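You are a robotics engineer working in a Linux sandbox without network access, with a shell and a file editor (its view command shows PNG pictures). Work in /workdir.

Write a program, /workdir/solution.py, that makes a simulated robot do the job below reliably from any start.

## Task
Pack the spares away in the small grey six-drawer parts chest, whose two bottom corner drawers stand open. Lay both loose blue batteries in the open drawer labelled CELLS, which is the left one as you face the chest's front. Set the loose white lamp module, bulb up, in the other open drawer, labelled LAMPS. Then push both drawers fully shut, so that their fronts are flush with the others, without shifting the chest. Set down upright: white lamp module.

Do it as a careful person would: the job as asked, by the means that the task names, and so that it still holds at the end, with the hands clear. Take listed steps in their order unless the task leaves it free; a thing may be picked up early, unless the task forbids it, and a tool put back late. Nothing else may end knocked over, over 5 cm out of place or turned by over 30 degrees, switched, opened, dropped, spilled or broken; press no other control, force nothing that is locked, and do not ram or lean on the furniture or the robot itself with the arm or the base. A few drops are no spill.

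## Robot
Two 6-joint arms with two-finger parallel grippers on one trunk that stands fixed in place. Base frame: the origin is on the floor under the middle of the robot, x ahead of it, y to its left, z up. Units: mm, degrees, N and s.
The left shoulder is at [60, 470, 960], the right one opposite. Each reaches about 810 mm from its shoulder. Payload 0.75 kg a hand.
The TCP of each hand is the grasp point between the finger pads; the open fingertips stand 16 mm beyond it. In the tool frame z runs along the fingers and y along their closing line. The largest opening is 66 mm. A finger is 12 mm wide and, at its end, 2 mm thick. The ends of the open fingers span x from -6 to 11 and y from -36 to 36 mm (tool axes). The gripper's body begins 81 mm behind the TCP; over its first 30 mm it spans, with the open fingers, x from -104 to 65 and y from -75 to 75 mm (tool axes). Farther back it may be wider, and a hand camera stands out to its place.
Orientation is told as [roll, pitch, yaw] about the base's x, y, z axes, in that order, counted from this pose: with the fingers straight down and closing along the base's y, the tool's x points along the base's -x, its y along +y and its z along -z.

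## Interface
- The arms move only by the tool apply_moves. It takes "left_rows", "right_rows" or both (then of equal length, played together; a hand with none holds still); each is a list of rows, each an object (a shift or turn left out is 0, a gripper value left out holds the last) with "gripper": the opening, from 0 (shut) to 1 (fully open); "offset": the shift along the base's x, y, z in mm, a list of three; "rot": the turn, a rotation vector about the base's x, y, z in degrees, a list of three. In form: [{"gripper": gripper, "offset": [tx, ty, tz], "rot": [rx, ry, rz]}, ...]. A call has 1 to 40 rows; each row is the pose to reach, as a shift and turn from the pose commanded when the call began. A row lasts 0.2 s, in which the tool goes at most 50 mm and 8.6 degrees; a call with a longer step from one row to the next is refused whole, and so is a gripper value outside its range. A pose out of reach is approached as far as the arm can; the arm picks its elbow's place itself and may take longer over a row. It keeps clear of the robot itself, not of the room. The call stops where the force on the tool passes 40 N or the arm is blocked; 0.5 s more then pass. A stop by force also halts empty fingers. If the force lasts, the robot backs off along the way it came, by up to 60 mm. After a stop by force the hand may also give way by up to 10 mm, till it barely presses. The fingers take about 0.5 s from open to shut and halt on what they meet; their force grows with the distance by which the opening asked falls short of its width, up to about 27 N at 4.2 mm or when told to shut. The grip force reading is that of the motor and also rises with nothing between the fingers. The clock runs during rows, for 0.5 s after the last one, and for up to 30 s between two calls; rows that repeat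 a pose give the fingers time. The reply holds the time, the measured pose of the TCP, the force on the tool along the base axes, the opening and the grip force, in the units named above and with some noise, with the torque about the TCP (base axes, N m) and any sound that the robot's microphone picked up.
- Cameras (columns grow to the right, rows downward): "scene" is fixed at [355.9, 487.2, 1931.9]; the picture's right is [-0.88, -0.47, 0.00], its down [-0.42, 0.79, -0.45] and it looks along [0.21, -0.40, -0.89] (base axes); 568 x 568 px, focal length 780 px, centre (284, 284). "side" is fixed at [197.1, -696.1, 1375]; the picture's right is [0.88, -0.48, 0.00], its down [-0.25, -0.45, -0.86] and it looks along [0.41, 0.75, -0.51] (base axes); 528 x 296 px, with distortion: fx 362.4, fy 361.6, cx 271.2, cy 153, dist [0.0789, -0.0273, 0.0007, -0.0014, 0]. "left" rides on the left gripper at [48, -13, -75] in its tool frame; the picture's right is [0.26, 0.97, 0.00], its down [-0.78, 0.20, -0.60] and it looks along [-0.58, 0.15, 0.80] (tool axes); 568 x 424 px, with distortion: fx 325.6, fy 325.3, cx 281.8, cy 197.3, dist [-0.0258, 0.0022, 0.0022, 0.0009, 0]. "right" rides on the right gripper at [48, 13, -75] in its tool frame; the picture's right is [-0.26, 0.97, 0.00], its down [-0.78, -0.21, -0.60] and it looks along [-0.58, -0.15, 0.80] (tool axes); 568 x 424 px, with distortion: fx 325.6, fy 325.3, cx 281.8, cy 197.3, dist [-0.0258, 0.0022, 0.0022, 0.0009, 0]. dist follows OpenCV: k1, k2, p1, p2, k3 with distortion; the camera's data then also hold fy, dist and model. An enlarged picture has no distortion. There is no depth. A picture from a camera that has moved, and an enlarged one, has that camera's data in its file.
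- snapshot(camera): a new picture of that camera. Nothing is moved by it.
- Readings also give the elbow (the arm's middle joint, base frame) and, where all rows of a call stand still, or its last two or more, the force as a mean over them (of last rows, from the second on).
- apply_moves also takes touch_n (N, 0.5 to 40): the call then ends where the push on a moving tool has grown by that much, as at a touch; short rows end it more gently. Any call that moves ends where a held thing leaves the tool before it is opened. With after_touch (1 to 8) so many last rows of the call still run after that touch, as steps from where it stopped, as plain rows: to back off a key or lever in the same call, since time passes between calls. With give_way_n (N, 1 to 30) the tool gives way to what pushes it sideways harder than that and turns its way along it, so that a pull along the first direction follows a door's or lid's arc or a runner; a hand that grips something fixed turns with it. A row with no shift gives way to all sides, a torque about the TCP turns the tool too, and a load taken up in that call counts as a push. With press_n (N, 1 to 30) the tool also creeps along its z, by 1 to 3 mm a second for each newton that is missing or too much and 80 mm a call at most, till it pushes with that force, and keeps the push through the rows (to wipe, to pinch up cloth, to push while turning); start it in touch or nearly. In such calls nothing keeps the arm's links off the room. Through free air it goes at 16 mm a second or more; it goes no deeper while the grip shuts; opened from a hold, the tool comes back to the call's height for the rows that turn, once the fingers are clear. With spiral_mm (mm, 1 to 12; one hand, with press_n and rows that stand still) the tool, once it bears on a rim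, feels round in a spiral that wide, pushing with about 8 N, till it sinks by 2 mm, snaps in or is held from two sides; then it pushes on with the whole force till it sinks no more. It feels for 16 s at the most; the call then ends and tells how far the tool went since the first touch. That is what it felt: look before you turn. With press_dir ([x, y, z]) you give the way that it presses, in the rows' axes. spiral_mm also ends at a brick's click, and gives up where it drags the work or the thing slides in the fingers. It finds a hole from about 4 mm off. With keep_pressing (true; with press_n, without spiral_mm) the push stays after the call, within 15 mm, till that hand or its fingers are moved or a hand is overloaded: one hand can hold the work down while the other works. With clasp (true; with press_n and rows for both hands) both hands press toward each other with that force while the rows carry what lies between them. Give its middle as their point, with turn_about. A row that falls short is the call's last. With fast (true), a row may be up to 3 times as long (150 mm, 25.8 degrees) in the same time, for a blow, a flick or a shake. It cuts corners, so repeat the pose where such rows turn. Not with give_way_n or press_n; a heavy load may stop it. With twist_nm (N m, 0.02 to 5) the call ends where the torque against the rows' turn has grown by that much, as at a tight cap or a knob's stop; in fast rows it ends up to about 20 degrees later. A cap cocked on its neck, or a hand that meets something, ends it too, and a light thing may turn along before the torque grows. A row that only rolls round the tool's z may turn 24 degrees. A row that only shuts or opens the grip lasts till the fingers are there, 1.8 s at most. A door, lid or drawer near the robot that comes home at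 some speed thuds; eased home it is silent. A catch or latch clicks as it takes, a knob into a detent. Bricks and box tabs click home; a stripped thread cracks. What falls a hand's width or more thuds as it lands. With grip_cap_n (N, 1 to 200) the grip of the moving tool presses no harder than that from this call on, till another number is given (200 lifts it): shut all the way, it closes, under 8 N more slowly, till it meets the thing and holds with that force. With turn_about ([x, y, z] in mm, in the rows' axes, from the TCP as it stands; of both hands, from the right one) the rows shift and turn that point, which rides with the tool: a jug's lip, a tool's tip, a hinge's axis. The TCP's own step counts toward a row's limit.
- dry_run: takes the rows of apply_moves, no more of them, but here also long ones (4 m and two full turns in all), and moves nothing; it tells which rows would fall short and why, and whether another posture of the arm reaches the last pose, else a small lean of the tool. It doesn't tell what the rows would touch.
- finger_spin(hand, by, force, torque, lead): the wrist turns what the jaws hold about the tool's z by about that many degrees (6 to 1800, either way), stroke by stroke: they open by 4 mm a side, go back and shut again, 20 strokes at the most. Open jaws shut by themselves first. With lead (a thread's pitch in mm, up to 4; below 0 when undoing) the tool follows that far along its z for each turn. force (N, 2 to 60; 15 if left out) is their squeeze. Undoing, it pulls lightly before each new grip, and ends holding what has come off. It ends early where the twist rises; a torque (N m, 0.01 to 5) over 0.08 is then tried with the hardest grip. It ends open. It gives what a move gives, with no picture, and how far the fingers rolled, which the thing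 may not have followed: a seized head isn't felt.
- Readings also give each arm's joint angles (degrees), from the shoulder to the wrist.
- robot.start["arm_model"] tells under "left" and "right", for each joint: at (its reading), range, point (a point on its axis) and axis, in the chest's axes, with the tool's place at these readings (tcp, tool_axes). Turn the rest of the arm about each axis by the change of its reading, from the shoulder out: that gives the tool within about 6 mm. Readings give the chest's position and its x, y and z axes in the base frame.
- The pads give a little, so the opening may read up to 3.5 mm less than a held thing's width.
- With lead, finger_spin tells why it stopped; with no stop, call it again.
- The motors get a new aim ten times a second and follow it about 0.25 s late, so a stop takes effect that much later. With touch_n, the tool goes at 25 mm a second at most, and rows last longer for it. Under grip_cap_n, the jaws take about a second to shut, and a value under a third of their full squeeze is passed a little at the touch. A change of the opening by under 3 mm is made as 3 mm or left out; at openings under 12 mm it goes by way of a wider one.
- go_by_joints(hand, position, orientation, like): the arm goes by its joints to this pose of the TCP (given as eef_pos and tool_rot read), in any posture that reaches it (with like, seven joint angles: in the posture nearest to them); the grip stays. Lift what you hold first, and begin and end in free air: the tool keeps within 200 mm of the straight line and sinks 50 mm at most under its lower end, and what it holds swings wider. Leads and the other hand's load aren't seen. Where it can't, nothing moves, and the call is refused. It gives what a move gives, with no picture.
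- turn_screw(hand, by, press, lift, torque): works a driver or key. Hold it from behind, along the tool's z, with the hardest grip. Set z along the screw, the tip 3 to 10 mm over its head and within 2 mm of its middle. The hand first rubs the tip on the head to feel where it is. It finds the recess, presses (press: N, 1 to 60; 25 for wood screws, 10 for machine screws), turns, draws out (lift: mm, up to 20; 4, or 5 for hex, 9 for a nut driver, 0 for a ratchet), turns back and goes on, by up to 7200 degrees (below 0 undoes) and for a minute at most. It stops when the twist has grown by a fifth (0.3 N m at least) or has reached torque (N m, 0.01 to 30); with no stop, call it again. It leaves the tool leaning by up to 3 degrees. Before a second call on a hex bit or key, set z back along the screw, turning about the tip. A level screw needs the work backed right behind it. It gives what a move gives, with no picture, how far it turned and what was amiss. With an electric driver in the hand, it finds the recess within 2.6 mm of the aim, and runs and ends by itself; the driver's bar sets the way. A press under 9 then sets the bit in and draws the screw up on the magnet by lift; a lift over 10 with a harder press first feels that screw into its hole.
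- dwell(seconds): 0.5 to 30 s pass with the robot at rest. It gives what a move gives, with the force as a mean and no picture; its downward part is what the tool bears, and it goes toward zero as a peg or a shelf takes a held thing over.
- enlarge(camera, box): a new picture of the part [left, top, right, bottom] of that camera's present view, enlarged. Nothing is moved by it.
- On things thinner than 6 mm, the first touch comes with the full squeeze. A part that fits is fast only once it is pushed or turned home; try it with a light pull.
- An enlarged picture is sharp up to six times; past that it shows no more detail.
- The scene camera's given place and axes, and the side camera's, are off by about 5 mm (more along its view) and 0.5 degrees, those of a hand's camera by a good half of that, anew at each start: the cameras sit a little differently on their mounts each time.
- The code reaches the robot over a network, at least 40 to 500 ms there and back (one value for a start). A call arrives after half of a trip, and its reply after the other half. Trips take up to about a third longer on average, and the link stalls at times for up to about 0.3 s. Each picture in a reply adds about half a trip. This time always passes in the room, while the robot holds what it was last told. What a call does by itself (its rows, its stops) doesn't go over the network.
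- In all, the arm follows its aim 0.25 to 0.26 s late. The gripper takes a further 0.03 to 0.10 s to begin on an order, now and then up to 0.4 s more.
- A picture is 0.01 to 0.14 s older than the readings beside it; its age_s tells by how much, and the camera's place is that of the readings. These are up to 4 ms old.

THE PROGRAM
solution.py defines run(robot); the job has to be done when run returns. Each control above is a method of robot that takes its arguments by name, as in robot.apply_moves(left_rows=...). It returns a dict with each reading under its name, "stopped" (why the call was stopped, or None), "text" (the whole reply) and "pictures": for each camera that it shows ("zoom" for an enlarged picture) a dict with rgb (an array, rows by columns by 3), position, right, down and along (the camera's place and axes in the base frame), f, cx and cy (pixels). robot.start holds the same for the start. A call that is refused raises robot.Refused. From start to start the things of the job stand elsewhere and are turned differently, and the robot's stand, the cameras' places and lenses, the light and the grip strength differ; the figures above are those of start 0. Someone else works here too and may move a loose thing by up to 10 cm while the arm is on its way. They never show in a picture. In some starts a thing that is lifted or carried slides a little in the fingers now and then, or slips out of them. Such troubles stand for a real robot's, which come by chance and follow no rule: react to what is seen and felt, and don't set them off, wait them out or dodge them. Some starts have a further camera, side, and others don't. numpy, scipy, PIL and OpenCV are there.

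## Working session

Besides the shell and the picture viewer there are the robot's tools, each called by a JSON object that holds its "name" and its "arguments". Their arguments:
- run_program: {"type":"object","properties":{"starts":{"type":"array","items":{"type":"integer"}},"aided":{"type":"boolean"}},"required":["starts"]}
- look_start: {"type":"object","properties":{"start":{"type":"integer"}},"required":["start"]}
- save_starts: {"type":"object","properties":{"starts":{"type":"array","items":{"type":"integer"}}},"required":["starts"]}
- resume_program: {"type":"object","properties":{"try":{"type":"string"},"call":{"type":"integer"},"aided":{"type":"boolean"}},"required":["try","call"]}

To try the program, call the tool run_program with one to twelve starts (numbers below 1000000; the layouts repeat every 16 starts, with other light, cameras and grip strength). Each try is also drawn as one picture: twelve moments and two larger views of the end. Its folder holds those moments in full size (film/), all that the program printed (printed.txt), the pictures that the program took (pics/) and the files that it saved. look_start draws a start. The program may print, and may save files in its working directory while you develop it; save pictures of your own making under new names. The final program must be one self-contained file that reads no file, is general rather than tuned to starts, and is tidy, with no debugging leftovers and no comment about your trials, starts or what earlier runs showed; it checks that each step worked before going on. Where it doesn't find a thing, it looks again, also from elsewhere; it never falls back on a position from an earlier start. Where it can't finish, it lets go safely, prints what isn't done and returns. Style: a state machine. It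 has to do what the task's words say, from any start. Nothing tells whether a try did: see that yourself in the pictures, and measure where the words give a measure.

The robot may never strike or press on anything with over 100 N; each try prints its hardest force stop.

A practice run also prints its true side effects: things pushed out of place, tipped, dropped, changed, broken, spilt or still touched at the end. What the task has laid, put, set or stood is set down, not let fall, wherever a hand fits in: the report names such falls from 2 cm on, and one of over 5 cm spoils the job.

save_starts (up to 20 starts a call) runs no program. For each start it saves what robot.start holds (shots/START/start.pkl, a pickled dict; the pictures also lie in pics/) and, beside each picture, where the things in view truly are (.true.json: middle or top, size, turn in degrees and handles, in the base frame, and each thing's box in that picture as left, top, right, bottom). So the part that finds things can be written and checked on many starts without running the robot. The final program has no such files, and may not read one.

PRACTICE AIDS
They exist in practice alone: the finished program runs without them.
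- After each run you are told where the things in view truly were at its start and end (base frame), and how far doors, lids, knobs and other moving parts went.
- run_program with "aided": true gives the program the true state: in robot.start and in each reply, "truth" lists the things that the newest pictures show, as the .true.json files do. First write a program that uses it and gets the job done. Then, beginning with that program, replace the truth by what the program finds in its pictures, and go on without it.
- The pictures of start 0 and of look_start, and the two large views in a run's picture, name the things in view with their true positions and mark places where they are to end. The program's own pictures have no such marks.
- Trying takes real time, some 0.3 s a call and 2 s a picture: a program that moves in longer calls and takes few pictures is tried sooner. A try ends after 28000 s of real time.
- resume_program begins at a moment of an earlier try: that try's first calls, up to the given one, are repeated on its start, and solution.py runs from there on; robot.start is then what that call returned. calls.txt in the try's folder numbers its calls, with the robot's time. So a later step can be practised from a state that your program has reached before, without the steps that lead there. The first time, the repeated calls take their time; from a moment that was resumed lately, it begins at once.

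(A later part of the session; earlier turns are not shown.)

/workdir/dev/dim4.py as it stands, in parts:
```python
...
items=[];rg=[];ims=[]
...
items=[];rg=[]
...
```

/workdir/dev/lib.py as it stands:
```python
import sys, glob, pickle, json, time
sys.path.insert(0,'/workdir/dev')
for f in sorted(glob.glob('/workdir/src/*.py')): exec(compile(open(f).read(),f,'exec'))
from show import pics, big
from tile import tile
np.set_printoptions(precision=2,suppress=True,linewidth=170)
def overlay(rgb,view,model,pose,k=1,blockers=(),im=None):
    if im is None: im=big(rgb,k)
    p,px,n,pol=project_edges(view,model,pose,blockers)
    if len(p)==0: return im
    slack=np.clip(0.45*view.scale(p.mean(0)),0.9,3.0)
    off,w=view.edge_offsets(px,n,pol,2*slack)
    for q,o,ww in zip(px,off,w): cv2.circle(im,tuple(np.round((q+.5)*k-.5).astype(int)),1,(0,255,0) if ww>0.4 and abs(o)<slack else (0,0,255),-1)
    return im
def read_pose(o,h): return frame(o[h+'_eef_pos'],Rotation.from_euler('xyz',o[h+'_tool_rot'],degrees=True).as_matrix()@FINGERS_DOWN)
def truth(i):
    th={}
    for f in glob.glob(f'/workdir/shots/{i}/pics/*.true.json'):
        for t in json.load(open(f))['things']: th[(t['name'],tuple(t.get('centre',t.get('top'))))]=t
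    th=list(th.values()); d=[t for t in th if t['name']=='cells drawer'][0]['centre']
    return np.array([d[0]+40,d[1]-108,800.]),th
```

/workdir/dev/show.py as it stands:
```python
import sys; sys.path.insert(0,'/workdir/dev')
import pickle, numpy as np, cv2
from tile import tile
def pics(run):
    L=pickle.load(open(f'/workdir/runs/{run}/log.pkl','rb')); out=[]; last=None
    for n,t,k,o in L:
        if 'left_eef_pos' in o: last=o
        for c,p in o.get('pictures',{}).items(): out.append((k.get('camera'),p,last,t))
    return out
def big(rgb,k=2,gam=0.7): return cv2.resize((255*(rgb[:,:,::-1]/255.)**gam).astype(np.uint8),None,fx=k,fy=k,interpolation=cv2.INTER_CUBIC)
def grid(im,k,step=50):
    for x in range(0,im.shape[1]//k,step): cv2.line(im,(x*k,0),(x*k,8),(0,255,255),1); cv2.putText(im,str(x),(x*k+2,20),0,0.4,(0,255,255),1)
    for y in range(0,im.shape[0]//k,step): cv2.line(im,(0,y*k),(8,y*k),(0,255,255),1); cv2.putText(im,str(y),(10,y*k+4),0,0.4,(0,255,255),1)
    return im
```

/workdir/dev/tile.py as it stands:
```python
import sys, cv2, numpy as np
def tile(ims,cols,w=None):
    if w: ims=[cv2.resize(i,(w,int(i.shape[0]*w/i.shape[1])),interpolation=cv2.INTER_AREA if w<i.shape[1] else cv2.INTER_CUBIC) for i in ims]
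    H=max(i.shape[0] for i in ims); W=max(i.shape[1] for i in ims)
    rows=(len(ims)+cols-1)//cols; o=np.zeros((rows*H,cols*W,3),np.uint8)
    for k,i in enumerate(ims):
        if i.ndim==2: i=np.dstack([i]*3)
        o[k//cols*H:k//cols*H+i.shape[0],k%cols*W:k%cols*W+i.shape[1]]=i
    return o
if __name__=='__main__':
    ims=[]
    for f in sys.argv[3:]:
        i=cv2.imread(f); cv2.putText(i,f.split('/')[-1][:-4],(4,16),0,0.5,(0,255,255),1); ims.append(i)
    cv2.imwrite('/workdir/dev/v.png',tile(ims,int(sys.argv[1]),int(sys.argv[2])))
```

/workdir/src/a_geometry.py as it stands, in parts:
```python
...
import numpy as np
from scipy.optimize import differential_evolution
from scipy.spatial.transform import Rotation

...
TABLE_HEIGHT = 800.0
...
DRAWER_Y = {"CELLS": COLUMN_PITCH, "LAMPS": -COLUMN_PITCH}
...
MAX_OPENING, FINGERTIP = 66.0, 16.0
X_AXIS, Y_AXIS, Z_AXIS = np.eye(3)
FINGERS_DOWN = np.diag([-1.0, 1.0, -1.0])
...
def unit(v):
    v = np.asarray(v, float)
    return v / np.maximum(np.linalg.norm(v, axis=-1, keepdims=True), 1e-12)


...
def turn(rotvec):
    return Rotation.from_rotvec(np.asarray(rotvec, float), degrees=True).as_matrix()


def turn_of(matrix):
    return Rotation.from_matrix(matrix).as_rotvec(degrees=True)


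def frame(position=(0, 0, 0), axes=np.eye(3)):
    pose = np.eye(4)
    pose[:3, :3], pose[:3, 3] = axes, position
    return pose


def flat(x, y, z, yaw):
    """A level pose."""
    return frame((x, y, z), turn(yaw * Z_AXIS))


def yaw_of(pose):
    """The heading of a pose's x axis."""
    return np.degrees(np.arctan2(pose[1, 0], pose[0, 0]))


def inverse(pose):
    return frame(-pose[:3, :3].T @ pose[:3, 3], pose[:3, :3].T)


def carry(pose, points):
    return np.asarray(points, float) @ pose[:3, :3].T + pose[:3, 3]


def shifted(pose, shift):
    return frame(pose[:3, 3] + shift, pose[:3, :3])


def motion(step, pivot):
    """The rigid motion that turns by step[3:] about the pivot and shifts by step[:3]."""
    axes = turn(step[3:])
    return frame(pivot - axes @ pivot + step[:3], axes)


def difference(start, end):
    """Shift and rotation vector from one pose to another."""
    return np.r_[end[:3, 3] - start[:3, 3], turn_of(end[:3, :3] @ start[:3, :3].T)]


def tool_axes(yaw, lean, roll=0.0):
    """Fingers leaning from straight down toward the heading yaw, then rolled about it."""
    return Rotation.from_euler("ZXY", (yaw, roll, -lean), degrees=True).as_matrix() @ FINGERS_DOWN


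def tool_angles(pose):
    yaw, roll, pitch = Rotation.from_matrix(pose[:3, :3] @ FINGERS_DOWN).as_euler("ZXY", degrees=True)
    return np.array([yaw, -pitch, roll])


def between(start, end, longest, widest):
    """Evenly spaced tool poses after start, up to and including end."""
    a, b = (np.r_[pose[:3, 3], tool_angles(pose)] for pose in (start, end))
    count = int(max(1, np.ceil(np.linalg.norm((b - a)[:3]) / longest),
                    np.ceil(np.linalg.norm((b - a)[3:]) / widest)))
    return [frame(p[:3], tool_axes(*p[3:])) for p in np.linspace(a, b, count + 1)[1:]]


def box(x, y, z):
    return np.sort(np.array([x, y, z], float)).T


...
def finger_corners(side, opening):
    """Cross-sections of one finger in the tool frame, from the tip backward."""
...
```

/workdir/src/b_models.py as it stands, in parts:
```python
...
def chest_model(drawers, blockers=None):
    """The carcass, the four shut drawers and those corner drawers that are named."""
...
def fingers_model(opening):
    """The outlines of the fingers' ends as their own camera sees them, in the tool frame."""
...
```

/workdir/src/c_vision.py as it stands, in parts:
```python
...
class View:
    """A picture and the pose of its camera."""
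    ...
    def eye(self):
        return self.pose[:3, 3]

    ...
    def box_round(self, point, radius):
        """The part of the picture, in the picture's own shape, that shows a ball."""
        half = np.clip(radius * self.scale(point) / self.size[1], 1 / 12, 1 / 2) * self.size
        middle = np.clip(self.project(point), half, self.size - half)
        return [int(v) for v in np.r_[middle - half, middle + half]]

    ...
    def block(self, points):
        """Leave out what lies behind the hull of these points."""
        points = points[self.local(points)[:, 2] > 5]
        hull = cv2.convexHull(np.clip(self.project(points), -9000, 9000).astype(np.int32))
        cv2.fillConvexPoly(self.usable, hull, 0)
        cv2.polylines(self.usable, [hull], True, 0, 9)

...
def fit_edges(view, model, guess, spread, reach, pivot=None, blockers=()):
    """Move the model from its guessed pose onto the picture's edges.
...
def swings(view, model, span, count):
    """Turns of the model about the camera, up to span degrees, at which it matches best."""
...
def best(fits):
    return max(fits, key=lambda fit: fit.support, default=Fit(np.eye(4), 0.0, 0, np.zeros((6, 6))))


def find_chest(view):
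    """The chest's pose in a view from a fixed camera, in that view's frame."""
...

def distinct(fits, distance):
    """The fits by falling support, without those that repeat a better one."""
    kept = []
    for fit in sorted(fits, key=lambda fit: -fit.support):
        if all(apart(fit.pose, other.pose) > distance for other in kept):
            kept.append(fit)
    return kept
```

View /workdir/start0/pics/000_scene.png

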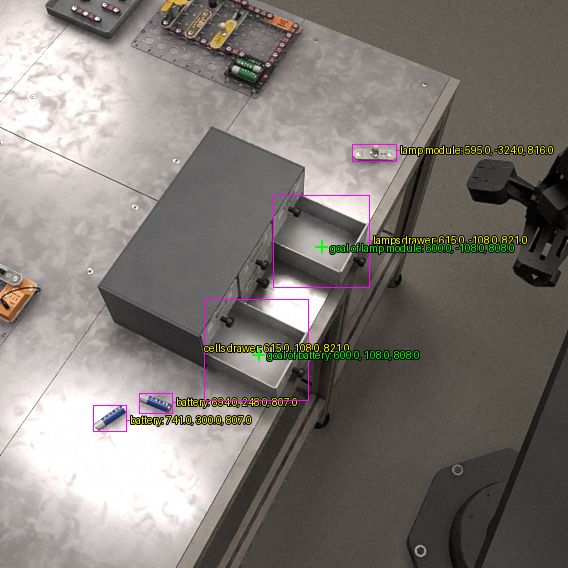

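```bash
cd /workdir; cat > dev/lay.py <<'E'
exec(open('/workdir/dev/lib.py').read())
for i in range(16):
    O,th=truth(i)
    st=pickle.load(open(f'/workdir/shots/{i}/start.pkl','rb'))
    s=f'{i:2d} O={O[:2]} '
    seen=[]
    for t in th:
        if t['name'] in('battery','lamp module'):
            s+=f"{t['name'][:3]} {(np.array(t['centre'])-O)[:2].astype(int)} {t['yaw']:.0f} | "
    print(s,'L',np.round(st['left_eef_pos']),'R',np.round(st['right_eef_pos']))
st=pickle.load(open(f'/workdir/shots/0/start.pkl','rb'))
print(st['arm_model']['left']); print([k for k in st])
print(json.load(open(glob.glob('/workdir/shots/0/pics/*scene.true.json')[0])))
E
python3 dev/lay.py; cat dev/an1.py dev/an2.py; sed -n 1,200p runs/004_start11/solution.py | tail -45
```

```text
 0 O=[655.   0.] bat [ 39 248] 6 | bat [ 86 300] 65 | lam [ -60 -324] -154 |  L [ 317.  728. 1045.] R [ 278.  -83. 1061.]
 1 O=[605.   0.] bat [  9 238] 176 | bat [-87 288] 151 | lam [ -54 -214] -178 |  L [ 308.  732. 1032.] R [ 327. -135. 1033.]
 2 O=[605.   0.] bat [-40 195] -97 | bat [-32 379] 163 | lam [ -45 -363] -46 |  L [ 310.  173. 1112.] R [ 324. -144. 1040.]
 3 O=[605.  50.] bat [-105  337] 164 | bat [106 248] -18 | lam [ -26 -243] -123 |  L [ 352.  226. 1042.] R [ 287.  -46. 1061.]
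 4 O=[605.   0.] bat [ 48 265] -141 | bat [-24 371] 129 | lam [  47 -282] 177 |  L [ 352.  226. 1077.] R [ 271. -104. 1079.]
 5 O=[605.   0.] bat [-43 253] 149 | bat [-26 323] -18 | lam [  19 -346] -84 |  L [ 313.  728. 1027.] R [ 342.  -91. 1014.]
 6 O=[605. -50.] bat [-87 285] 169 | bat [  6 347] -12 | lam [ -49 -212] 108 |  L [ 320.  152. 1065.] R [ 332. -123.  984.]
 7 O=[605.   0.] bat [-114  347] 76 | bat [ 74 328] 11 | lam [ -96 -256] -50 |  L [377. 182. 984.] R [343. -87. 983.]
 8 O=[605.  50.] bat [ -8 290] 58 | bat [-115  279] 75 | lam [  33 -308] -70 |  L [ 386.  270. 1046.] R [ 284.  -59. 1068.]
 9 O=[655. -50.] bat [-37 324] -37 | bat [-103  254] 54 | lam [ -81 -271] -173 |  L [332. 709. 969.] R [ 374. -186.  984.]
10 O=[655.   0.] bat [-11 313] -155 | bat [ 50 368] 104 | lam [ -26 -328] 113 |  L [ 310.  733. 1006.] R [ 388. -154.  983.]
11 O=[605.   0.] bat [ 25 313] -118 | bat [-30 246] -132 | lam [ -44 -366] 112 |  L [ 304.  182. 1115.] R [ 320. -151. 1036.]
12 O=[605.   0.] bat [-112  199] -59 | bat [ 19 293] -5 | lam [ -29 -365] 18 |  L [332. 122. 984.] R [ 374. -188. 1025.]
13 O=[605.  50.] bat [-64 348] -46 | bat [-34 251] 48 | lam [ -79 -195] -54 |  L [ 390.  257. 1027.] R [ 341.  -96. 1032.]
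14 O=[605.   0.] bat [-20 224] -96 | bat [126 234] 4 | lam [-103 -322] 142 |  L [ 400.  209. 1010.] R [340. -99. 983.]
15 O=[655. -50.] bat [-59 186] 73 | bat [-97 317] 119 | lam [  32 -237] 122 |  L [341. 698. 982.] R [ 404. -210. 1007.]
{'at': [-45.14, 2.33, 0.0, 90.12, -0.02, 89.68, -45.2], 'range': [[-175.0, 175.0], [-104.0, 70.0], [0.0, 0.0], [2.0, 178.0], [-175.0, 175.0], [-105.0, 126.0], [-175.0, 175.0]], 'point': [[60.0, 470.0, -48.1], [60.0, 470.0, 0.0], [60.0, 470.0, 0.0], [110.6, 520.8, 297.3], [251.5, 662.5, 288.8], [322.0, 733.3, 284.5], [319.2, 730.6, 179.9]], 'axis': [[0.0, 0.0, -1.0], [-0.7089, 0.7053, 0.0], [0.0, 0.0, 0.0], [-0.7089, 0.7053, 0.0], [-0.7047, -0.7082, 0.0427], [-0.7089, 0.7054, 0.0004], [0.0264, 0.026, 0.9993]], 'slides': [False, False, False, False, False, False, False], 'tcp': [316.8, 728.1, 84.9], 'tool_axes': [[-0.9997, 0.0005, 0.0256], [-0.0002, 0.9997, -0.026], [-0.0256, -0.026, -0.9993]]}
['stopped', 'text', 'time_s', 'left_eef_pos', 'left_tool_rot', 'left_ft_force', 'left_moment', 'left_gripper_width', 'left_gripper_force', 'left_joint angles', 'left_elbow', 'right_eef_pos', 'right_tool_rot', 'right_ft_force', 'right_moment', 'right_gripper_width', 'right_gripper_force', 'right_joint angles', 'right_elbow', 'chest position', 'chest axes', 'pictures', 'arm_model']
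{'time_s': 0.0, 'things': [{'name': 'battery', 'centre': [694.0, 248.0, 807.0], 'size': [50.0, 14.0, 14.0], 'yaw': 6.0, 'tilt': 0, 'foot_top_z': [800.0, 814.0], 'box': [139, 393, 172, 413]}, {'name': 'inside of the cells drawer', 'top': [600.0, 108.0, 808.0], 'size': [93.0, 116.0], 'yaw': -90.0}, {'name': 'battery', 'centre': [741.0, 300.0, 807.0], 'size': [50.0, 14.0, 14.0], 'yaw': 65.0, 'tilt': 0, 'foot_top_z': [800.0, 814.0], 'box': [93, 405, 126, 431]}, {'name': 'lamp module', 'centre': [595.0, -324.0, 816.0], 'size': [78.0, 22.0, 33.0], 'yaw': -154.0, 'tilt': 0, 'foot_top_z': [800.0, 833.0], 'box': [352, 144, 396, 161]}, {'name': 'inside of the lamps drawer', 'top': [600.0, -108.0, 808.0], 'size': [93.0, 116.0], 'yaw': -90.0}, {'name': 'cells drawer', 'centre': [615.0, 108.0, 821.0], 'handles': [[519.0, 108.0, 822.0]], 'moves': 'slides', 'axis': [-1.0, 0.0, 0.0], 'now': 120.0, 'shut_open': [0.0, 125.0], 'box': [204, 299, 308, 400]}, {'name': 'lamps drawer', 'centre': [615.0, -108.0, 821.0], 'handles': [[519.0, -108.0, 822.0]], 'moves': 'slides', 'axis': [-1.0, 0.0, 0.0], 'now': 120.0, 'shut_open': [0.0, 125.0], 'box': [273, 195, 369, 287]}]}
import sys; sys.path.insert(0,'/workdir/dev')
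from base import *; from kin import *
np.set_printoptions(precision=2,suppress=True,linewidth=160)
st=pickle.load(open('shots/11/start.pkl','rb'))
L=pickle.load(open('/workdir/runs/004_start11/log.pkl','rb'))
K=Kin(st['arm_model']['left'],np.array(st['chest position']))
p=np.array(st['left_eef_pos']);R=rpy2R(st['left_tool_rot']); qp=K.at
i=0
for n,t,k,o in L:
    if n=='apply_moves' and 'left_rows' in k:
        r=k['left_rows'][-1]; p=p+r.get('offset',[0,0,0]); R=Rot.from_rotvec(r.get('rot',[0,0,0]),degrees=True).as_matrix()@R
        qm=np.array(o['left_joint angles'])[J]; qq=K.ik(np.array(o['left_eef_pos']),rpy2R(o['left_tool_rot']),qm); qc=K.ik(p,R,qm)
        i+=1
        if t!='step': print('dq',(qq-qp).round(0),'cmd-meas',qc-qq,'fkerr',np.linalg.norm(K.fk(qm)[0]-o['left_eef_pos']).round(1))
        elif 24<=i<=58: print(k['left_rows'][0]['offset'],'dq',(qq-qp),'cmd-meas',qc-qq)
        qp=qq
import sys; sys.path.insert(0,'/workdir/dev')
from base import *; from kin import *
from scipy.optimize import least_squares
np.set_printoptions(precision=2,suppress=True,linewidth=160)
st=pickle.load(open('shots/11/start.pkl','rb'))
K=Kin(st['arm_model']['left'],np.array(st['chest position']))
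D=[([0.08,6.81,-3.12,-2.49,1.98,0.56],[46.8,27.9,61.6,0.2,90.9,46.7]),([1.61,11.59,-4.45,-1.79,2.08,1.94],[52.7,26.2,88.5,-18.9,55.8,61.9]),([3.46,17.13,-6.35,-0.79,1.87,2.72],[63.1,24.8,106.9,-50.7,42.2,100.2]),([3.69,3.6,-2.51,-3.24,1,1.22],[26.3,28.2,69.5,1.6,82.5,-13.8]),([3.25,11.2,-4.88,-2.41,1.96,1.1],[42.4,40.3,59.4,-18.7,63.1,48]),([3.23,12.23,-4.74,-2.32,1.66,1.32],[42.5,42.8,61.7,-20,57.5,50.7]),([1.1,7.64,-2.73,-2.6,1.97,0.94],[43,40.9,54,-0.8,87.8,43.3]),([4.99,-0.31,-2.2,-3.55,0.94,0.23],[22.3,45.5,35.9,2.6,101.3,-67.2])]
def res(x,raw=False):
    r=[]
    for e,q in D:
        p,R,Jm=K.fk(np.array(q)); m=Jm@x[:6]+np.r_[R@x[6:9],R@x[9:12]]+np.r_[x[12:15],0,0,0]
        r.append((np.array(e)-m)/(1 if raw else np.array([1,1,1,.2,.2,.2])))
    return np.array(r) if raw else np.r_[np.ravel(r),x[:6]/3,x[6:9]/2,x[9:12]/.3,x[12:]/sb]
for sb in (0.01,10):
    x=least_squares(res,np.zeros(15)).x; print(x); print(res(x,True))
        k1,k2,p1,p2,k3=p['dist']; r=x*x+y*y; g=1+k1*r+k2*r*r+k3*r**3
        x,y=x*g+2*p1*x*y+p2*(r+2*x*x), y*g+p1*(r+2*y*y)+2*p2*x*y
    return np.c_[p['cx']+p['f']*x,p['cy']+p.get('fy',p['f'])*y]
class B:
    def __init__(s,robot): s.r=robot; s.last=robot.start; s.log=[]
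    def call(s,name,tag='',**k):
        t=time.time(); o=getattr(s.r,name)(**k)
        if 'left_eef_pos' in o: s.last=o
        s.log.append((name,tag,k,o)); return o
    def pose(s,h): return np.array(s.last[h+'_eef_pos'],float),rpy2R(s.last[h+'_tool_rot'])
    def go(s,h,p,rpy=None,grip=None,step=35,tag='',hold=0,**k):
        p0,Ra=s.pose(h); d=np.array(p,float)-p0
        rv=np.zeros(3) if rpy is None else Rot.from_matrix(rpy2R(rpy)@Ra.T).as_rotvec(degrees=True)
        n=int(max(1,np.ceil(np.linalg.norm(d)/step),np.ceil(np.linalg.norm(rv)/7)))
        rows=[dict(offset=list(d*i/n),rot=list(rv*i/n)) for i in list(range(1,n+1))+[n]*hold]
        if grip is not None: rows[0]['gripper']=grip
        o=s.call('apply_moves',tag=tag,**{h+'_rows':rows},**k)
        print(h,tag,'goal',np.round(p,1),rpy,'got',o[h+'_eef_pos'],o[h+'_tool_rot'],'F',o[h+'_ft_force'],'w',o[h+'_gripper_width'],o['stopped'],list(o.get('pictures',{})))
        return o
    def save(s): pickle.dump(s.log,open('log.pkl','wb'))
def run(robot):
    b=B(robot); st=robot.start
    def zoom(cam,X,h):
        u,v=proj(st['pictures'][cam],X)[0]
        o=b.call('enlarge',camera=cam,box=[max(0,int(u-h)),max(0,int(v-h)),min(st['pictures'][cam]['rgb'].shape[1],int(u+h)),min(st['pictures'][cam]['rgb'].shape[0],int(v+h))])
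    zoom('side',[560,108,850],60); zoom('side',[600,0,860],120); zoom('side',[561,-366,810],25)
    zoom('scene',[560,108,850],60); zoom('scene',[600,0,860],150)
    # gripper seen from the side camera
    zoom('side',np.array(st['left_eef_pos'])+[0,0,0],100)
    def snap(h,tag=''): b.call('snapshot',camera=h,tag=tag)
    b.go('right',[330,-330,1050],[0,0,0])
    for p,r in [([400,108,1000],[0,0,0]),([400,108,900],[0,-20,0]),([360,108,840],[0,-35,0]),([500,250,950],[0,0,-40]),([540,108,920],[0,-25,0]),([540,108,880],[0,-25,0]),([450,108,950],[0,0,0]),([560,260,950],[0,0,-90]),([560,260,950],[0,0,0]),([560,300,950],[0,0,60])]:
        b.go('left',p,r,tag='pose'); snap('left')
    b.go('left',[450,300,950],[0,0,0])
    for g in [0.6,0.3,0]:
        b.call('apply_moves',left_rows=[dict(gripper=g)]*3); snap('left','grip')
    b.go('left',[560,250,900],[0,0,0],grip=0.5)
    # small steps
    for ax in (2,0,1):
        for sg in (-1,1,-1):
            for k in range(8):
                d=[0,0,0]; d[ax]=4*sg
                o=b.call('apply_moves',tag='step',left_rows=[dict(offset=d)])
                print(d,o['left_eef_pos'],o['left_tool_rot'],o['left_joint angles'],o['left_ft_force'],o['time_s'])
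    b.save(); print('.'*3000)
```

```bash
cd /workdir; cat > dev/t1.py <<'E'
exec(open('/workdir/dev/lib.py').read())
np.set_printoptions(precision=4)
for c,p,o,t in pics('005_start2'):
    if c in('left','right'):
        v=View(p); m=inverse(read_pose(o,c))@v.pose
        print(c,t,'dist' in p,m[:3,3].round(2),turn_of(m[:3,:3]).round(2),p['f'],p['cx'],p['cy'],p['rgb'].shape,p.get('age_s'))
print({k:v for k,v in p.items() if k!='rgb'})
L=pickle.load(open('runs/005_start2/log.pkl','rb'))
print([o['text'] for n,t,k,o in L if n=='apply_moves'][-1])
print({k:v for k,v in [o for n,t,k,o in L if n=='apply_moves'][-1].items() if k!='text'})
for i in range(16):
    st=pickle.load(open(f'/workdir/shots/{i}/start.pkl','rb')); print(i,st['chest position'],np.abs(np.array(st['chest axes'])-np.eye(3)).max(),st['pictures']['scene']['position'],st['pictures']['scene']['rgb'].shape,st['pictures']['left']['rgb'].shape,st['pictures']['left']['f'],(inverse(read_pose(st,'left'))@View(st['pictures']['left']).pose)[:3,3].round(1),st['left_gripper_width'])
E
python3 dev/t1.py; cat dev/dim4.py
```

```text
left finger False [ 49.08 -12.28 -74.49] [-31.03 -24.02  72.36] 604.3 287.8 278.0 (421, 568, 3) 0.079
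left finger False [ 49.23 -12.17 -74.24] [-31.1  -24.01  72.38] 604.3 287.8 278.0 (421, 568, 3) 0.072
left finger False [ 49.15 -12.27 -74.12] [-31.1  -24.01  72.37] 604.3 287.8 278.0 (421, 568, 3) 0.084
left bat True [ 49.53 -12.59 -74.12] [-31.03 -24.07  72.46] 325.6 281.8 197.3 (424, 568, 3) 0.087
left bat False [ 49.64 -12.62 -74.04] [-31.02 -24.07  72.47] 1009.6 252.2 481.1 (421, 568, 3) 0.093
right lamp True [ 46.92  13.15 -72.8 ] [-25.61 -33.47 100.76] 325.6 281.8 197.3 (424, 568, 3) 0.078
right lamp False [ 46.72  12.85 -72.6 ] [-25.62 -33.46 100.73] 1014.9 220.6 372.2 (421, 568, 3) 0.084
right lamp True [ 47.98  12.5  -73.01] [-25.66 -33.52 100.81] 325.6 281.8 197.3 (424, 568, 3) 0.093
right lamp False [ 47.98  12.5  -73.01] [-25.7  -33.56 100.85] 1008.3 261.6 347.7 (421, 568, 3) 0.066
right lamp True [ 49.03  14.05 -73.64] [-25.53 -33.66 100.78] 325.6 281.8 197.3 (424, 568, 3) 0.074
right lamp False [ 49.08  14.12 -73.68] [-25.49 -33.71 100.79] 1010.3 233.3 459.2 (421, 568, 3) 0.08
right lamp True [ 46.65  12.27 -73.76] [-25.55 -33.27 100.78] 325.6 281.8 197.3 (424, 568, 3) 0.077
right lamp False [ 46.75  12.2  -73.83] [-25.53 -33.23 100.79] 1006.3 274.2 394.1 (421, 568, 3) 0.083
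right finger False [ 47.63  13.31 -73.39] [-25.53 -33.47 100.79] 604.3 287.8 278.0 (421, 568, 3) 0.096
right finger False [ 47.63  13.41 -73.39] [-25.54 -33.44 100.82] 604.3 287.8 278.0 (421, 568, 3) 0.088
right finger False [ 47.66  13.31 -73.39] [-25.59 -33.37 100.76] 604.3 287.8 278.0 (421, 568, 3) 0.081
{'position': array([ 501.8, -286.6,  949.2]), 'right': array([0.2532, 0.9674, 0.0105]), 'down': array([ 0.6871, -0.1875,  0.702 ]), 'along': array([ 0.681 , -0.1705, -0.7122]), 'f': 604.3, 'cx': 287.8, 'cy': 278.0, 'age_s': 0.081}
time_s: 41.1
left_eef_pos: [451.8, 301.8, 989.7]
left_tool_rot: [0.3, 1.2, -0.1]
left_ft_force: [5.0, -2.6, -1.2]
left_mean force: [4.46, -1.6, -2.0]
left_moment: [0.0, -0.1, 0.0]
left_gripper_width: 65.8
left_gripper_force: 0.1
left_joint angles: [23.2, 14.8, 0.0, 84.0, 0.2, 82.5, 23.0]
left_elbow: [183.0, 417.1, 1234.9]
right_eef_pos: [559.1, -301.5, 883.4]
right_tool_rot: [-1.4, -7.9, 0.2]
right_ft_force: [19.5, 7.5, -2.8]
right_mean force: [20.66, 7.67, -1.97]
right_moment: [-0.17, 0.25, 0.0]
right_gripper_width: 20.0
right_gripper_force: 0.0
right_joint angles: [20.2, 34.1, 0.0, 74.1, -4.3, 65.0, 21.6]
right_elbow: [263.9, -395.0, 1175.0]
right joints allow a turn about the tool's z of: [150.0, -190.0]
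chest position: [-0.0, 0.1, 960.0]
chest axes: [[1.0, 0.0, 0.0], [0.0, 1.0, 0.0], [0.0, 0.0, 1.0]]
{'stopped': None, 'time_s': 41.1, 'left_eef_pos': [451.8, 301.8, 989.7], 'left_tool_rot': [0.3, 1.2, -0.1], 'left_ft_force': [5.0, -2.6, -1.2], 'left_mean force': [4.46, -1.6, -2.0], 'left_moment': [0.0, -0.1, 0.0], 'left_gripper_width': 65.8, 'left_gripper_force': 0.1, 'left_joint angles': [23.2, 14.8, 0.0, 84.0, 0.2, 82.5, 23.0], 'left_elbow': [183.0, 417.1, 1234.9], 'right_eef_pos': [559.1, -301.5, 883.4], 'right_tool_rot': [-1.4, -7.9, 0.2], 'right_ft_force': [19.5, 7.5, -2.8], 'right_mean force': [20.66, 7.67, -1.97], 'right_moment': [-0.17, 0.25, 0.0], 'right_gripper_width': 20.0, 'right_gripper_force': 0.0, 'right_joint angles': [20.2, 34.1, 0.0, 74.1, -4.3, 65.0, 21.6], 'right_elbow': [263.9, -395.0, 1175.0], "right joints allow a turn about the tool's z of": [150.0, -190.0], 'chest position': [-0.0, 0.1, 960.0], 'chest axes': [[1.0, 0.0, 0.0], [0.0, 1.0, 0.0], [0.0, 0.0, 1.0]], 'truth': [{'name': 'battery', 'centre': [565.0, 195.0, 807.0], 'size': [50.0, 14.0, 14.0], 'yaw': -97.0, 'tilt': 0, 'foot_top_z': [800.0, 814.0]}, {'name': 'inside of the cells drawer', 'top': [550.0, 108.0, 808.0], 'size': [93.0, 116.0], 'yaw': -90.0}, {'name': 'battery', 'centre': [573.0, 379.0, 807.0], 'size': [50.0, 14.0, 14.0], 'yaw': 163.0, 'tilt': 0, 'foot_top_z': [800.0, 814.0]}, {'name': 'lamp module', 'centre': [560.0, -363.0, 816.0], 'size': [78.0, 22.0, 33.0], 'yaw': -46.0, 'tilt': 0, 'foot_top_z': [800.0, 833.0]}, {'name': 'inside of the lamps drawer', 'top': [550.0, -108.0, 808.0], 'size': [93.0, 116.0], 'yaw': -90.0}, {'name': 'cells drawer', 'centre': [565.0, 108.0, 821.0], 'handles': [[469.0, 108.0, 822.0]], 'moves': 'slides', 'axis': [-1.0, 0.0, 0.0], 'now': 120.0, 'shut_open':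 [0.0, 125.0]}, {'name': 'lamps drawer', 'centre': [565.0, -108.0, 821.0], 'handles': [[469.0, -108.0, 822.0]], 'moves': 'slides', 'axis': [-1.0, 0.0, 0.0], 'now': 120.0, 'shut_open': [0.0, 125.0]}, {'name': 'leds drawer', 'centre': [685.0, -108.0, 883.0], 'handles': [[589.0, -108.0, 884.0]], 'moves': 'slides', 'axis': [-1.0, 0.0, 0.0], 'now': 0.0, 'shut_open': [0.0, 125.0]}, {'name': 'battery holder', 'centre': [832.0, -387.0, 815.0], 'size': [78.0, 63.0, 21.0], 'yaw': 0.0, 'tilt': 0, 'foot_top_z': [805.0, 826.0]}, {'name': 'five-stud link', 'centre': [804.0, -463.0, 817.0], 'size': [13.0, 126.0, 10.0], 'yaw': 0.0, 'tilt': 0, 'foot_top_z': [812.0, 822.0]}, {'name': 'links drawer', 'centre': [685.0, 108.0, 883.0], 'handles': [[589.0, 108.0, 884.0]], 'moves': 'slides', 'axis': [-1.0, 0.0, 0.0], 'now': 0.0, 'shut_open': [0.0, 125.0]}, {'name': 'fuses drawer', 'centre': [685.0, 0.0, 883.0], 'handles': [[589.0, 0.0, 884.0]], 'moves': 'slides', 'axis': [-1.0, 0.0, 0.0], 'now': 0.0, 'shut_open': [0.0, 125.0]}, {'name': 'resistors drawer', 'centre': [685.0, 0.0, 821.0], 'handles': [[589.0, 0.0, 822.0]], 'moves': 'slides', 'axis': [-1.0, 0.0, 0.0], 'now': 0.0, 'shut_open': [0.0, 125.0]}, {'name': 'parts chest', 'centre': [690.0, 0.0, 864.0], 'size': [328.0, 170.0, 128.0], 'yaw': -90.0, 'tilt': 0, 'foot_top_z': [800.0, 928.0]}, {'name': 'fuse module', 'centre': [832.0, -519.0, 810.0], 'size': [78.0, 22.0, 10.0], 'yaw': 0.0, 'tilt': 0, 'foot_top_z': [805.0, 815.0]}, {'name': 'lamp module', 'centre': [916.0, -435.0, 828.0], 'size': [22.0, 78.0, 33.0], 'yaw': 0.0, 'tilt': 0, 'foot_top_z': [812.0, 845.0]}], 'pictures': {}}
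0 [-0.1, 0.0, 959.9] 0.0 [ 355.9  487.2 1931.9] (568, 568, 3) (424, 568, 3) 325.6 [ 49.  -12.  -74.2] 66.0
1 [0.1, 0.0, 960.1] 0.0 [ 319.1  122.7 1893.7] (568, 568, 3) (424, 568, 3) 325.6 [ 48.8 -12.3 -74.1] 66.0
2 [-0.0, 0.1, 960.0] 0.0 [ 580.8  290.9 1792.4] (568, 568, 3) (424, 568, 3) 325.6 [ 49.3 -12.5 -74. ] 66.0
3 [0.1, -0.1, 960.1] 0.0 [ 731.5  101.  1740.8] (568, 568, 3) (424, 568, 3) 325.6 [ 47.4 -13.6 -73.9] 66.1
4 [-0.0, -0.1, 960.0] 0.0 [ 680.6  308.7 1741.7] (568, 568, 3) (424, 568, 3) 325.6 [ 48.8 -12.1 -74. ] 66.1
5 [0.1, -0.1, 960.0] 0.0 [ 391.4  165.5 1988.9] (568, 568, 3) (424, 568, 3) 325.6 [ 48.6 -13.4 -74.2] 66.1
6 [-0.0, -0.0, 960.0] 0.0 [ 411.6   58.5 1787.6] (568, 568, 3) (424, 568, 3) 325.6 [ 48.5 -13.8 -74. ] 65.9
7 [0.0, 0.1, 960.0] 0.0 [ 773.4  -76.  1747.3] (568, 568, 3) (424, 568, 3) 325.6 [ 47.6 -13.2 -74.5] 66.1
8 [-0.1, 0.0, 960.0] 0.0 [ 746.9 -125.1 1733.2] (568, 568, 3) (424, 568, 3) 325.6 [ 48.9 -13.3 -74. ] 66.0
9 [-0.1, -0.1, 960.1] 0.0 [ 413.1  107.4 1942.6] (568, 568, 3) (424, 568, 3) 325.6 [ 49.  -12.4 -74. ] 66.0
10 [0.2, 0.0, 959.9] 0.0 [ 436.   -96.3 1953.2] (568, 568, 3) (424, 568, 3) 325.6 [ 48.8 -13.3 -74.2] 66.0
11 [-0.0, 0.1, 960.2] 0.0 [ 763.  -172.7 1783.4] (568, 568, 3) (424, 568, 3) 325.6 [ 48.1 -13.8 -74.1] 66.0
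12 [-0.1, -0.2, 960.2] 0.0 [  74.3  -65.9 2122.4] (568, 568, 3) (424, 568, 3) 325.6 [ 48.8 -13.5 -73.9] 65.9
13 [-0.0, 0.0, 960.0] 0.0 [ 404.4  207.4 1751.8] (568, 568, 3) (424, 568, 3) 325.6 [ 49.2 -12.9 -74.2] 65.9
14 [-0.1, 0.1, 959.8] 0.0 [ 248.3 -178.5 1747.6] (568, 568, 3) (424, 568, 3) 325.6 [ 47.3 -12.9 -74.3] 66.0
15 [0.1, -0.0, 960.2] 0.0 [ 406.2  324.2 1938. ] (568, 568, 3) (424, 568, 3) 325.6 [ 47.4 -13.2 -74.3] 66.0
__name__='x'; exec(open('/workdir/dev/dim3.py').read())
P5=pics('005_start2'); P2=pics('002_start10'); P4=pics('004_start11')
items=[];rg=[];ims=[]
for c,p,o,t in [x for x in P5 if x[3] in('bat',) and 'dist' not in x[1]]+[P2[1],P4[14],P4[15],P4[10]]+[x for x in P5 if x[3]=='finger'][:1]:
    v=View(p)
    for g in blue_spots(v,807):
        if g[0,3]>800: continue
        F=max([fit_edges(v,cell_model,g@flat(0,0,0,a)@flat(6,0,0,b),(8,8,8,3,3,15),4*v.scale(g[:3,3])) for a in (0,180) for b in (-15,0,15)],key=lambda f:f.support)
        F=fit_edges(v,cell_model,F.pose,(8,8,8,3,3,8),2*v.scale(F.pose[:3,3]))
        print(F.pose[:3,3],yaw_of(F.pose).round(1),round(F.support,2),F.count)
        if F.support>.6: items.append((v,F.pose,None)); rg.append(p['rgb'])
def cell(d,a,eye):
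    bl,Lp,Lm,rp,rm=d; R=7.0; e=E2(1); dist=np.hypot(eye[1],eye[2]); up=unit(eye*(0,1,1)); side=np.cross(X_AXIS,up); limb=np.degrees(np.arccos(R/dist))
    for an in np.radians((-limb,limb)):
        rim=R*(np.cos(an)*up+np.sin(an)*side); e.ln(rim-23*X_AXIS,rim+23*X_AXIS,30)
    e.ar(bl*X_AXIS,up,side,R,14,(-.9*limb,.9*limb))
    for s,L,r in((1,Lp,rp),(-1,Lm,rm)):
        facing=eye[0]*s>24
        e.ar(s*L*X_AXIS,up,side,r,14,(100,260) if facing else (-.9*limb,.9*limb))
    return e.rows
d,Ts=bundle(items,cell,[11.5,24.4,24.4,6.9,6.9],'bl Lp Lm rp rm'.split(),np.array([5,5,5,3,3,9.]),rs=(5,4,3,3,2.5))
for (v,_,_),T,r in zip(items,Ts,rg):
    u=v.project(T[:3,3]); h=int(v.scale(T[:3,3])*32); k=max(1,int(round(140/h))); im=overlay(r,v,lambda eye:cell(d,None,eye),T,k); u=(u*k).astype(int); h*=k
    ims.append(cv2.resize(im[max(0,u[1]-h):u[1]+h,max(0,u[0]-h):u[0]+h],(280,280)))
# fingers
items=[];rg=[]
for (c,p,o,t) in [x for x in P5 if x[3]=='finger']+[P2[3],P4[14],P4[15],P4[16],P4[17]]:
    v=View(p); v.pose=inverse(read_pose(o,c))@v.pose; w=o[c+'_gripper_width']
    F=max([fit_edges(v,fingers_model(w),frame(s),(3,3,3,.3,.3,.3),6*v.scale(np.zeros(3)),pivot=v.eye) for s in [(0,0,0),(0,4,0),(0,-4,0),(3,0,0),(-3,0,0)]],key=lambda f:f.support)
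    items.append((v,F.pose,w)); rg.append(p['rgb'])
def fing(d,w,eye):
    hx,sx,sy,ox,oy,t,g=d; e=E2(1)
    for side in (-1,1):
        c=lambda x,y,z: np.array([x,side*(w/2+y+g),z])
        e.ln(c(-hx,0,16),c(hx,0,16),16,Z_AXIS); e.ln(c(-hx,0,16),c(-hx-30*sx,30*sy,-14),24,-X_AXIS); e.ln(c(hx,t,16),c(hx+20*ox,t+20*oy,-4),20,side*Y_AXIS)
    return e.rows
d,Ts=bundle(items,fing,[5.2,.33,.07,.33,.5,1,0],'hx sx sy ox oy t g'.split(),np.array([3,3,3,.3,.3,.3]),sd=np.array([1,.1,.1,.02,.1,1,1]),rs=(14,10,6,4,3,3,2.5))
for (v,_,w),T,r in zip(items,Ts,rg): print(w,difference(np.eye(4),T))
im2=[overlay(r,v,lambda eye:fing(d,w,eye),T)[:421] for (v,_,w),T,r in zip(items,Ts,rg)]
cv2.imwrite('dev/v.png',tile([tile(ims[:6],6),tile([im2[i] for i in (0,2,4)],3)],1)[:,:1704])
```

```bash
cd /workdir; cat > src/d_arm.py <<'E'
# ------------------------------------------------------------------ the arms

class Blocked(Exception):
    """A move was stopped or refused before its end."""


class Chain:
    """An arm's kinematics as its motors read them, in the base frame."""

    def __init__(self, model, trunk):
        moving = [low < high for low, high in model["range"]]
        self.rest = np.array(model["at"], float)[moving]
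        self.points = carry(trunk, model["point"])[moving]
        self.axes = unit(np.array(model["axis"])[moving] @ trunk[:3, :3].T)
        axes = Rotation.from_matrix(np.transpose(model["tool_axes"])).as_matrix()
        self.tool = trunk @ frame(model["tcp"], axes)
        self.shoulder = self.points[1]

    def forward(self, joints):
        """The tool's pose and its change per degree of each joint."""
        pose, axes, points = np.eye(4), [], []
        turns = turn(self.axes * (joints - self.rest)[:, None])
        for axis, point, rotation in zip(self.axes, self.points, turns):
            axes.append(pose[:3, :3] @ axis)
            points.append(carry(pose, point))
            pose = pose @ frame(point - rotation @ point, rotation)
        pose = pose @ self.tool
        return pose, np.c_[np.radians(np.cross(axes, pose[:3, 3] - points)), axes].T

    def backward(self, pose, joints):
        """The joint angles for a pose, in the posture of the given ones."""
        for _ in range(40):
            here, slope = self.forward(joints)
            step = np.linalg.solve(slope.T @ slope + 1e-3 * np.eye(6), slope.T @ difference(here, pose))
            joints = joints + step * min(1, 12 / max(np.abs(step).max(), 1e-9))
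            if np.abs(step).max() < 1e-3:
                break
        return joints


class Arm:
    """An arm with its camera. Its poses are the fingers' true ones in the working frame.

    errors holds what the motors' readings miss: six joint offsets, a shift of the arm's
    base, and a shift and turn of the fingers. play is how far each joint's command has to
    run ahead before friction lets the joint follow, lag how far it does so at present.
    """

    ERROR_SPREAD = np.repeat([3.0, 3.0, 8.0, 3.0, 0.6], 3)

    def __init__(self, robot, name):
        self.robot, self.name = robot, name
        self.side = 1 if name == "left" else -1
        trunk = frame(robot.start["chest position"], np.transpose(robot.start["chest axes"]))
        self.chain = Chain(robot.start["arm_model"][name], trunk)
        self.base, self.errors, self.sightings = np.eye(4), np.zeros(15), []
        self.joints, self.play, self.lag = self.chain.rest, np.zeros(6), np.zeros(6)
        self.opening = MAX_OPENING
        self.read(robot.start)
        self.lens = View(robot.start["pictures"][name])
        self.given_mount = inverse(self.chain.forward(self.joints)[0]) @ self.lens.pose
        self.mount = self.given_mount

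    def read(self, reply):
        angles = Rotation.from_euler("xyz", reply[self.name + "_tool_rot"], degrees=True)
        pose = frame(reply[self.name + "_eef_pos"], angles.as_matrix() @ FINGERS_DOWN)
        self.joints = self.chain.backward(pose, np.delete(reply[self.name + "_joint angles"], 2))
        self.width = reply[self.name + "_gripper_width"]

    def pose_at(self, joints, errors):
        read = self.base @ self.chain.forward(joints + errors[:6])[0]
        return shifted(read, errors[6:9]) @ motion(errors[9:], np.zeros(3))

    def joints_for(self, pose, near):
        offsets = self.errors[:6]
        read = shifted(pose @ inverse(motion(self.errors[9:], np.zeros(3))), -self.errors[6:9])
        return self.chain.backward(inverse(self.base) @ read, near + offsets) - offsets

    @property
    def pose(self):
        return self.pose_at(self.joints, self.errors)

    @property
    def shoulder(self):
        return carry(self.base, self.chain.shoulder) + self.errors[6:9]

    def drive(self, commands, rest=2, **options):
        """Play joint commands, of which the first is the present one, then rest some rows."""
        poses = [self.chain.forward(joints)[0] for joints in commands]
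        rows = poses[:1]
        for pose in poses[1:]:
            rows += between(rows[-1], pose, 45, 7)
        rows += rows[-1:] * rest
        for first in range(0, len(rows) - 1, 40):
            steps = [difference(rows[first], pose) for pose in rows[first + 1:first + 41]]
            call = [{"offset": step[:3].tolist(), "rot": step[3:].tolist(),
                     "gripper": self.opening / MAX_OPENING} for step in steps]
            try:
                reply = self.robot.apply_moves(**{self.name + "_rows": call}, **options)
            except self.robot.Refused as refusal:
                raise Blocked(str(refusal)) from refusal
            self.read(reply)
            if reply["stopped"]:
                self.lag = np.zeros(6)
                raise Blocked(reply["stopped"])

    def move(self, poses, rest=2):
        """Go through these poses, taking up a joint's play wherever it turns back."""
        joints, lag = self.joints, self.lag
        commands = [joints + lag]
        for pose in poses:
            step = self.joints_for(pose, joints) - joints
            moves = np.abs(step) > 0.05
            ahead = np.where(moves, np.sign(step) * self.play, lag)
            if np.abs(ahead - lag)[:3].max() > 0.5:
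                commands.append(joints + ahead)
            joints, lag = joints + step * moves, ahead
            commands.append(joints + lag)
        self.lag = lag
        self.drive(commands, rest)

    def line_to(self, pose, pace):
        """Go straight to a pose, by so many millimetres a row."""
        self.move(between(self.pose, pose, pace, pace / 4))

    def settle(self, pose, tolerance):
        """Correct the pose until it is met; returns the distance that is left."""
        for _ in range(4):
            if distance(self.pose, pose) <= tolerance:
                break
            self.line_to(pose, 6)
        return distance(self.pose, pose)

    def set_opening(self, opening, **options):
        self.opening = opening
        self.drive([self.joints + self.lag], rest=5, **options)

    def measure_play(self):
        """Rock all joints to and fro, and see how much of each swing is lost."""
        swing, lost = np.array([3.0, -7.0, -5.0, 4.0, 4.0, 4.0]), []
        for direction in (1, -1, 1):
            before = self.joints
            self.drive(before + np.outer(np.linspace(0, direction, 6), swing))
            lost.append(np.abs(swing) - np.abs(self.joints - before))
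        self.play = 0.85 * np.maximum(np.mean(lost[1:], 0), 0) / 2
        self.lag = np.sign(swing) * self.play
        return lost

    def picture(self, box=None):
        """A view from the hand's camera, enlarged if a box is given, in the working frame."""
        if box is None:
            view = View(self.robot.snapshot(camera=self.name)["pictures"][self.name])
        else:
            view = View(self.robot.enlarge(camera=self.name, box=box)["pictures"]["zoom"])
        self.joints = self.chain.backward(view.pose @ inverse(self.given_mount), self.joints)
        view.pose = self.pose @ self.mount
        return view

    def view(self, point=None, radius=None):
        """A view without the fingers in it: the whole one, or a ball enlarged."""
        self.lens.pose = self.pose @ self.mount
        view = self.picture(None if point is None else self.lens.box_round(point, radius))
        for side in (-1, 1):
            sections = carry(self.pose, finger_corners(side, self.width))
            for k in range(len(sections) - 1):
                view.block(sections[k:k + 2].reshape(-1, 3))
        return view

    def calibrate_camera(self):
        """Place the camera on the hand by the fingertips that it sees; tells whether it could."""
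        self.lens.pose = self.mount
        view = self.picture(self.lens.box_round(FINGERTIP * Z_AXIS, 40))
        view.pose = self.mount
        model, spread = fingers_model(self.width), (4, 4, 4, 0.3, 0.3, 0.3)
        scale = view.scale(np.zeros(3))
        fit = best(fit_edges(view, model, frame((x, y, 0)), spread, reach * scale, view.eye)
                   for x, y, reach in product((-1, 2.5, 6), (-4, 0, 4), (2, 5)))
        fit = fit_edges(view, model, fit.pose, spread, scale, view.eye)
        if fit.support > 0.6:
            self.mount = inverse(fit.pose) @ self.mount
        return fit

    def calibrate_by(self, model, span):
        """Correct the arm's errors by a view of the chest, seen up to span degrees off."""
        view = self.view()
        slack = (1.5 * span + 2,) * 3 + (span / 6 + 0.3,) * 3
        fit = best(fit_edges(view, model, guess, slack, reach, view.eye)
                   for guess in [np.eye(4)] + swings(view, model, span, 4) for reach in (4, 9))
        fit = fit_edges(view, model, fit.pose, (8, 8, 8, 2, 2, 2), 3, view.eye)
        if fit.support > 0.45 and fit.count > 80:
            floor = np.diag(np.repeat([0.6, 0.12], 3) ** 2)
            spread = np.linalg.inv(fit.information + 1e-3 * np.eye(6)) + floor
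            weight = np.linalg.inv(np.linalg.cholesky(spread))
            self.sightings.append((self.joints, inverse(fit.pose) @ view.pose, weight))
            self.errors = least_squares(self.misfit, self.errors, loss="soft_l1", f_scale=2).x
        return fit

    def misfit(self, errors):
        seen = [weight @ difference(self.pose_at(joints, errors) @ self.mount, camera)
                for joints, camera, weight in self.sightings]
        return np.concatenate(seen + [errors / self.ERROR_SPREAD])


E
python3 - <<'E'
import re
p='/workdir/src/a_geometry.py'; s=open(p).read()
s=s.replace("from scipy.optimize import differential_evolution\n","from scipy.optimize import differential_evolution, least_squares\n")
s=s.replace('''def tool_axes(yaw''','''def distance(start, end):
    """How far two poses lie apart, a degree counting as half a millimetre."""
    return np.linalg.norm(difference(start, end) * np.repeat([1, 0.5], 3))


def tool_axes(yaw''')
old=s[s.index("def between("):s.index("def box(")]
new='''def between(start, end, longest, widest):
    """Evenly spaced tool poses after start, up to and including end."""
    a, b = (np.r_[pose[:3, 3], tool_angles(pose)] for pose in (start, end))
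    count = int(max(1, np.ceil(np.linalg.norm((b - a)[:3]) / longest),
                    np.ceil(np.abs(b - a)[3:].sum() / widest)))
    return [frame(p[:3], tool_axes(*p[3:])) for p in np.linspace(a, b, count + 1)[1:]]


'''
s=s.replace(old,new)
open(p,'w').write(s)
p='/workdir/src/c_vision.py'; s=open(p).read()
s=s.replace("def distinct(fits, distance):","def distinct(fits, spacing):").replace("other.pose) > distance for","other.pose) > spacing for")
open(p,'w').write(s)
E
cat > dev/rec.py <<'E'


# ==== dev recorder
import pickle as _pk, time as _tm, traceback as _tb
class _Rec:
    def __init__(s, r):
        s._r = r; s.start = r.start; s.Refused = r.Refused; s.log = [('start', '', {}, r.start)]; s.tag = ''
    def __getattr__(s, n):
        f = getattr(s._r, n)
        def g(**k):
            o = f(**k); s.log.append((n, s.tag, k, o)); return o
        return g
_run = run
def run(robot):
    np.set_printoptions(precision=2, suppress=True, linewidth=200)
    r = _Rec(robot)
    try: _run(r)
    except Exception: print(_tb.format_exc())
    _pk.dump(r.log, open('log.pkl', 'wb'))
    print(' ' * 3000)
E
cat > dev/exp1.py <<'E'
def setup(robot, names=("left","right"), verbose=True):
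    arms = [Arm(robot, n) for n in ("left", "right")]
    for a in arms:
        a.line_to(frame((290, a.side * 400, 1020), FINGERS_DOWN), 40)
    scene = View(robot.snapshot(camera="scene")["pictures"]["scene"])
    F = find_chest(scene)
    base = inverse(flat(*F.pose[:2, 3], TABLE_HEIGHT, yaw_of(F.pose)))
    model = chest_model({n: 120 for n in DRAWER_Y})
    for a in arms:
        a.base = base
        if a.name not in names: continue
        s = a.side
        a.line_to(frame((-60, s * 290, 170), tool_axes(0, 10)), 40)
        t = a.measure_play(); print(a.name, 'lost', t[1] / 2, t[2] / 2)
        f = a.calibrate_camera(); print(' cam', difference(np.eye(4), f.pose), round(f.support, 2), f.count)
        for k, (p, yaw, lean) in enumerate([((-210, 108, 190), 0, 0), ((-200, 150, 100), -15, 20), ((-90, 270, 130), -50, 15), ((-100, 108, 100), -10, 28)]):
            P = frame(np.array(p) * (1, s, 1), tool_axes(s * yaw, lean))
            a.line_to(P, 35); e = difference(P, a.pose)
            t0 = _tm.time(); f = a.calibrate_by(model, 9 if not a.sightings else 3)
            print(' view', k, 'ctl', e[:3], 'fit', difference(a.lens.pose, f.pose @ a.lens.pose), round(f.support, 2), f.count, 't%.1f' % (_tm.time() - t0))
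        print(' err', a.errors, 'misfit', np.abs(a.misfit(a.errors)[:-15]).max().round(2))
        a.line_to(frame((-100, s * 280, 130), tool_axes(0, 20)), 35)
    return arms, base
def run(robot):
    arms, base = setup(robot)
    rng = np.random.default_rng(0)
    for a in arms:
        for k in range(4):
            P = frame((rng.uniform(-100, 50), a.side * rng.uniform(270, 350), 120), tool_axes(rng.uniform(-50, 50), rng.uniform(15, 30)))
            a.line_to(P, 35); out = [difference(P, a.pose)[:3]]
            for back in (25, 70):
                Q = P @ frame((0, 0, back)); a.line_to(Q, 8); out.append(difference(Q, a.pose)[:3])
            for j in range(3):
                a.line_to(Q, 8); out.append(difference(Q, a.pose)[:3])
            print(a.name[0], *[o.round(1) for o in out])
E
cat > dev/build.sh <<'E'
#!/bin/bash
# usage: build.sh [extra files...]
cd /workdir; cat src/[a-f]*.py "$@" > solution.py; python3 -m py_compile solution.py && wc -l solution.py
E
chmod +x dev/build.sh; dev/build.sh dev/exp1.py dev/rec.py
```

```text
909 solution.py
```

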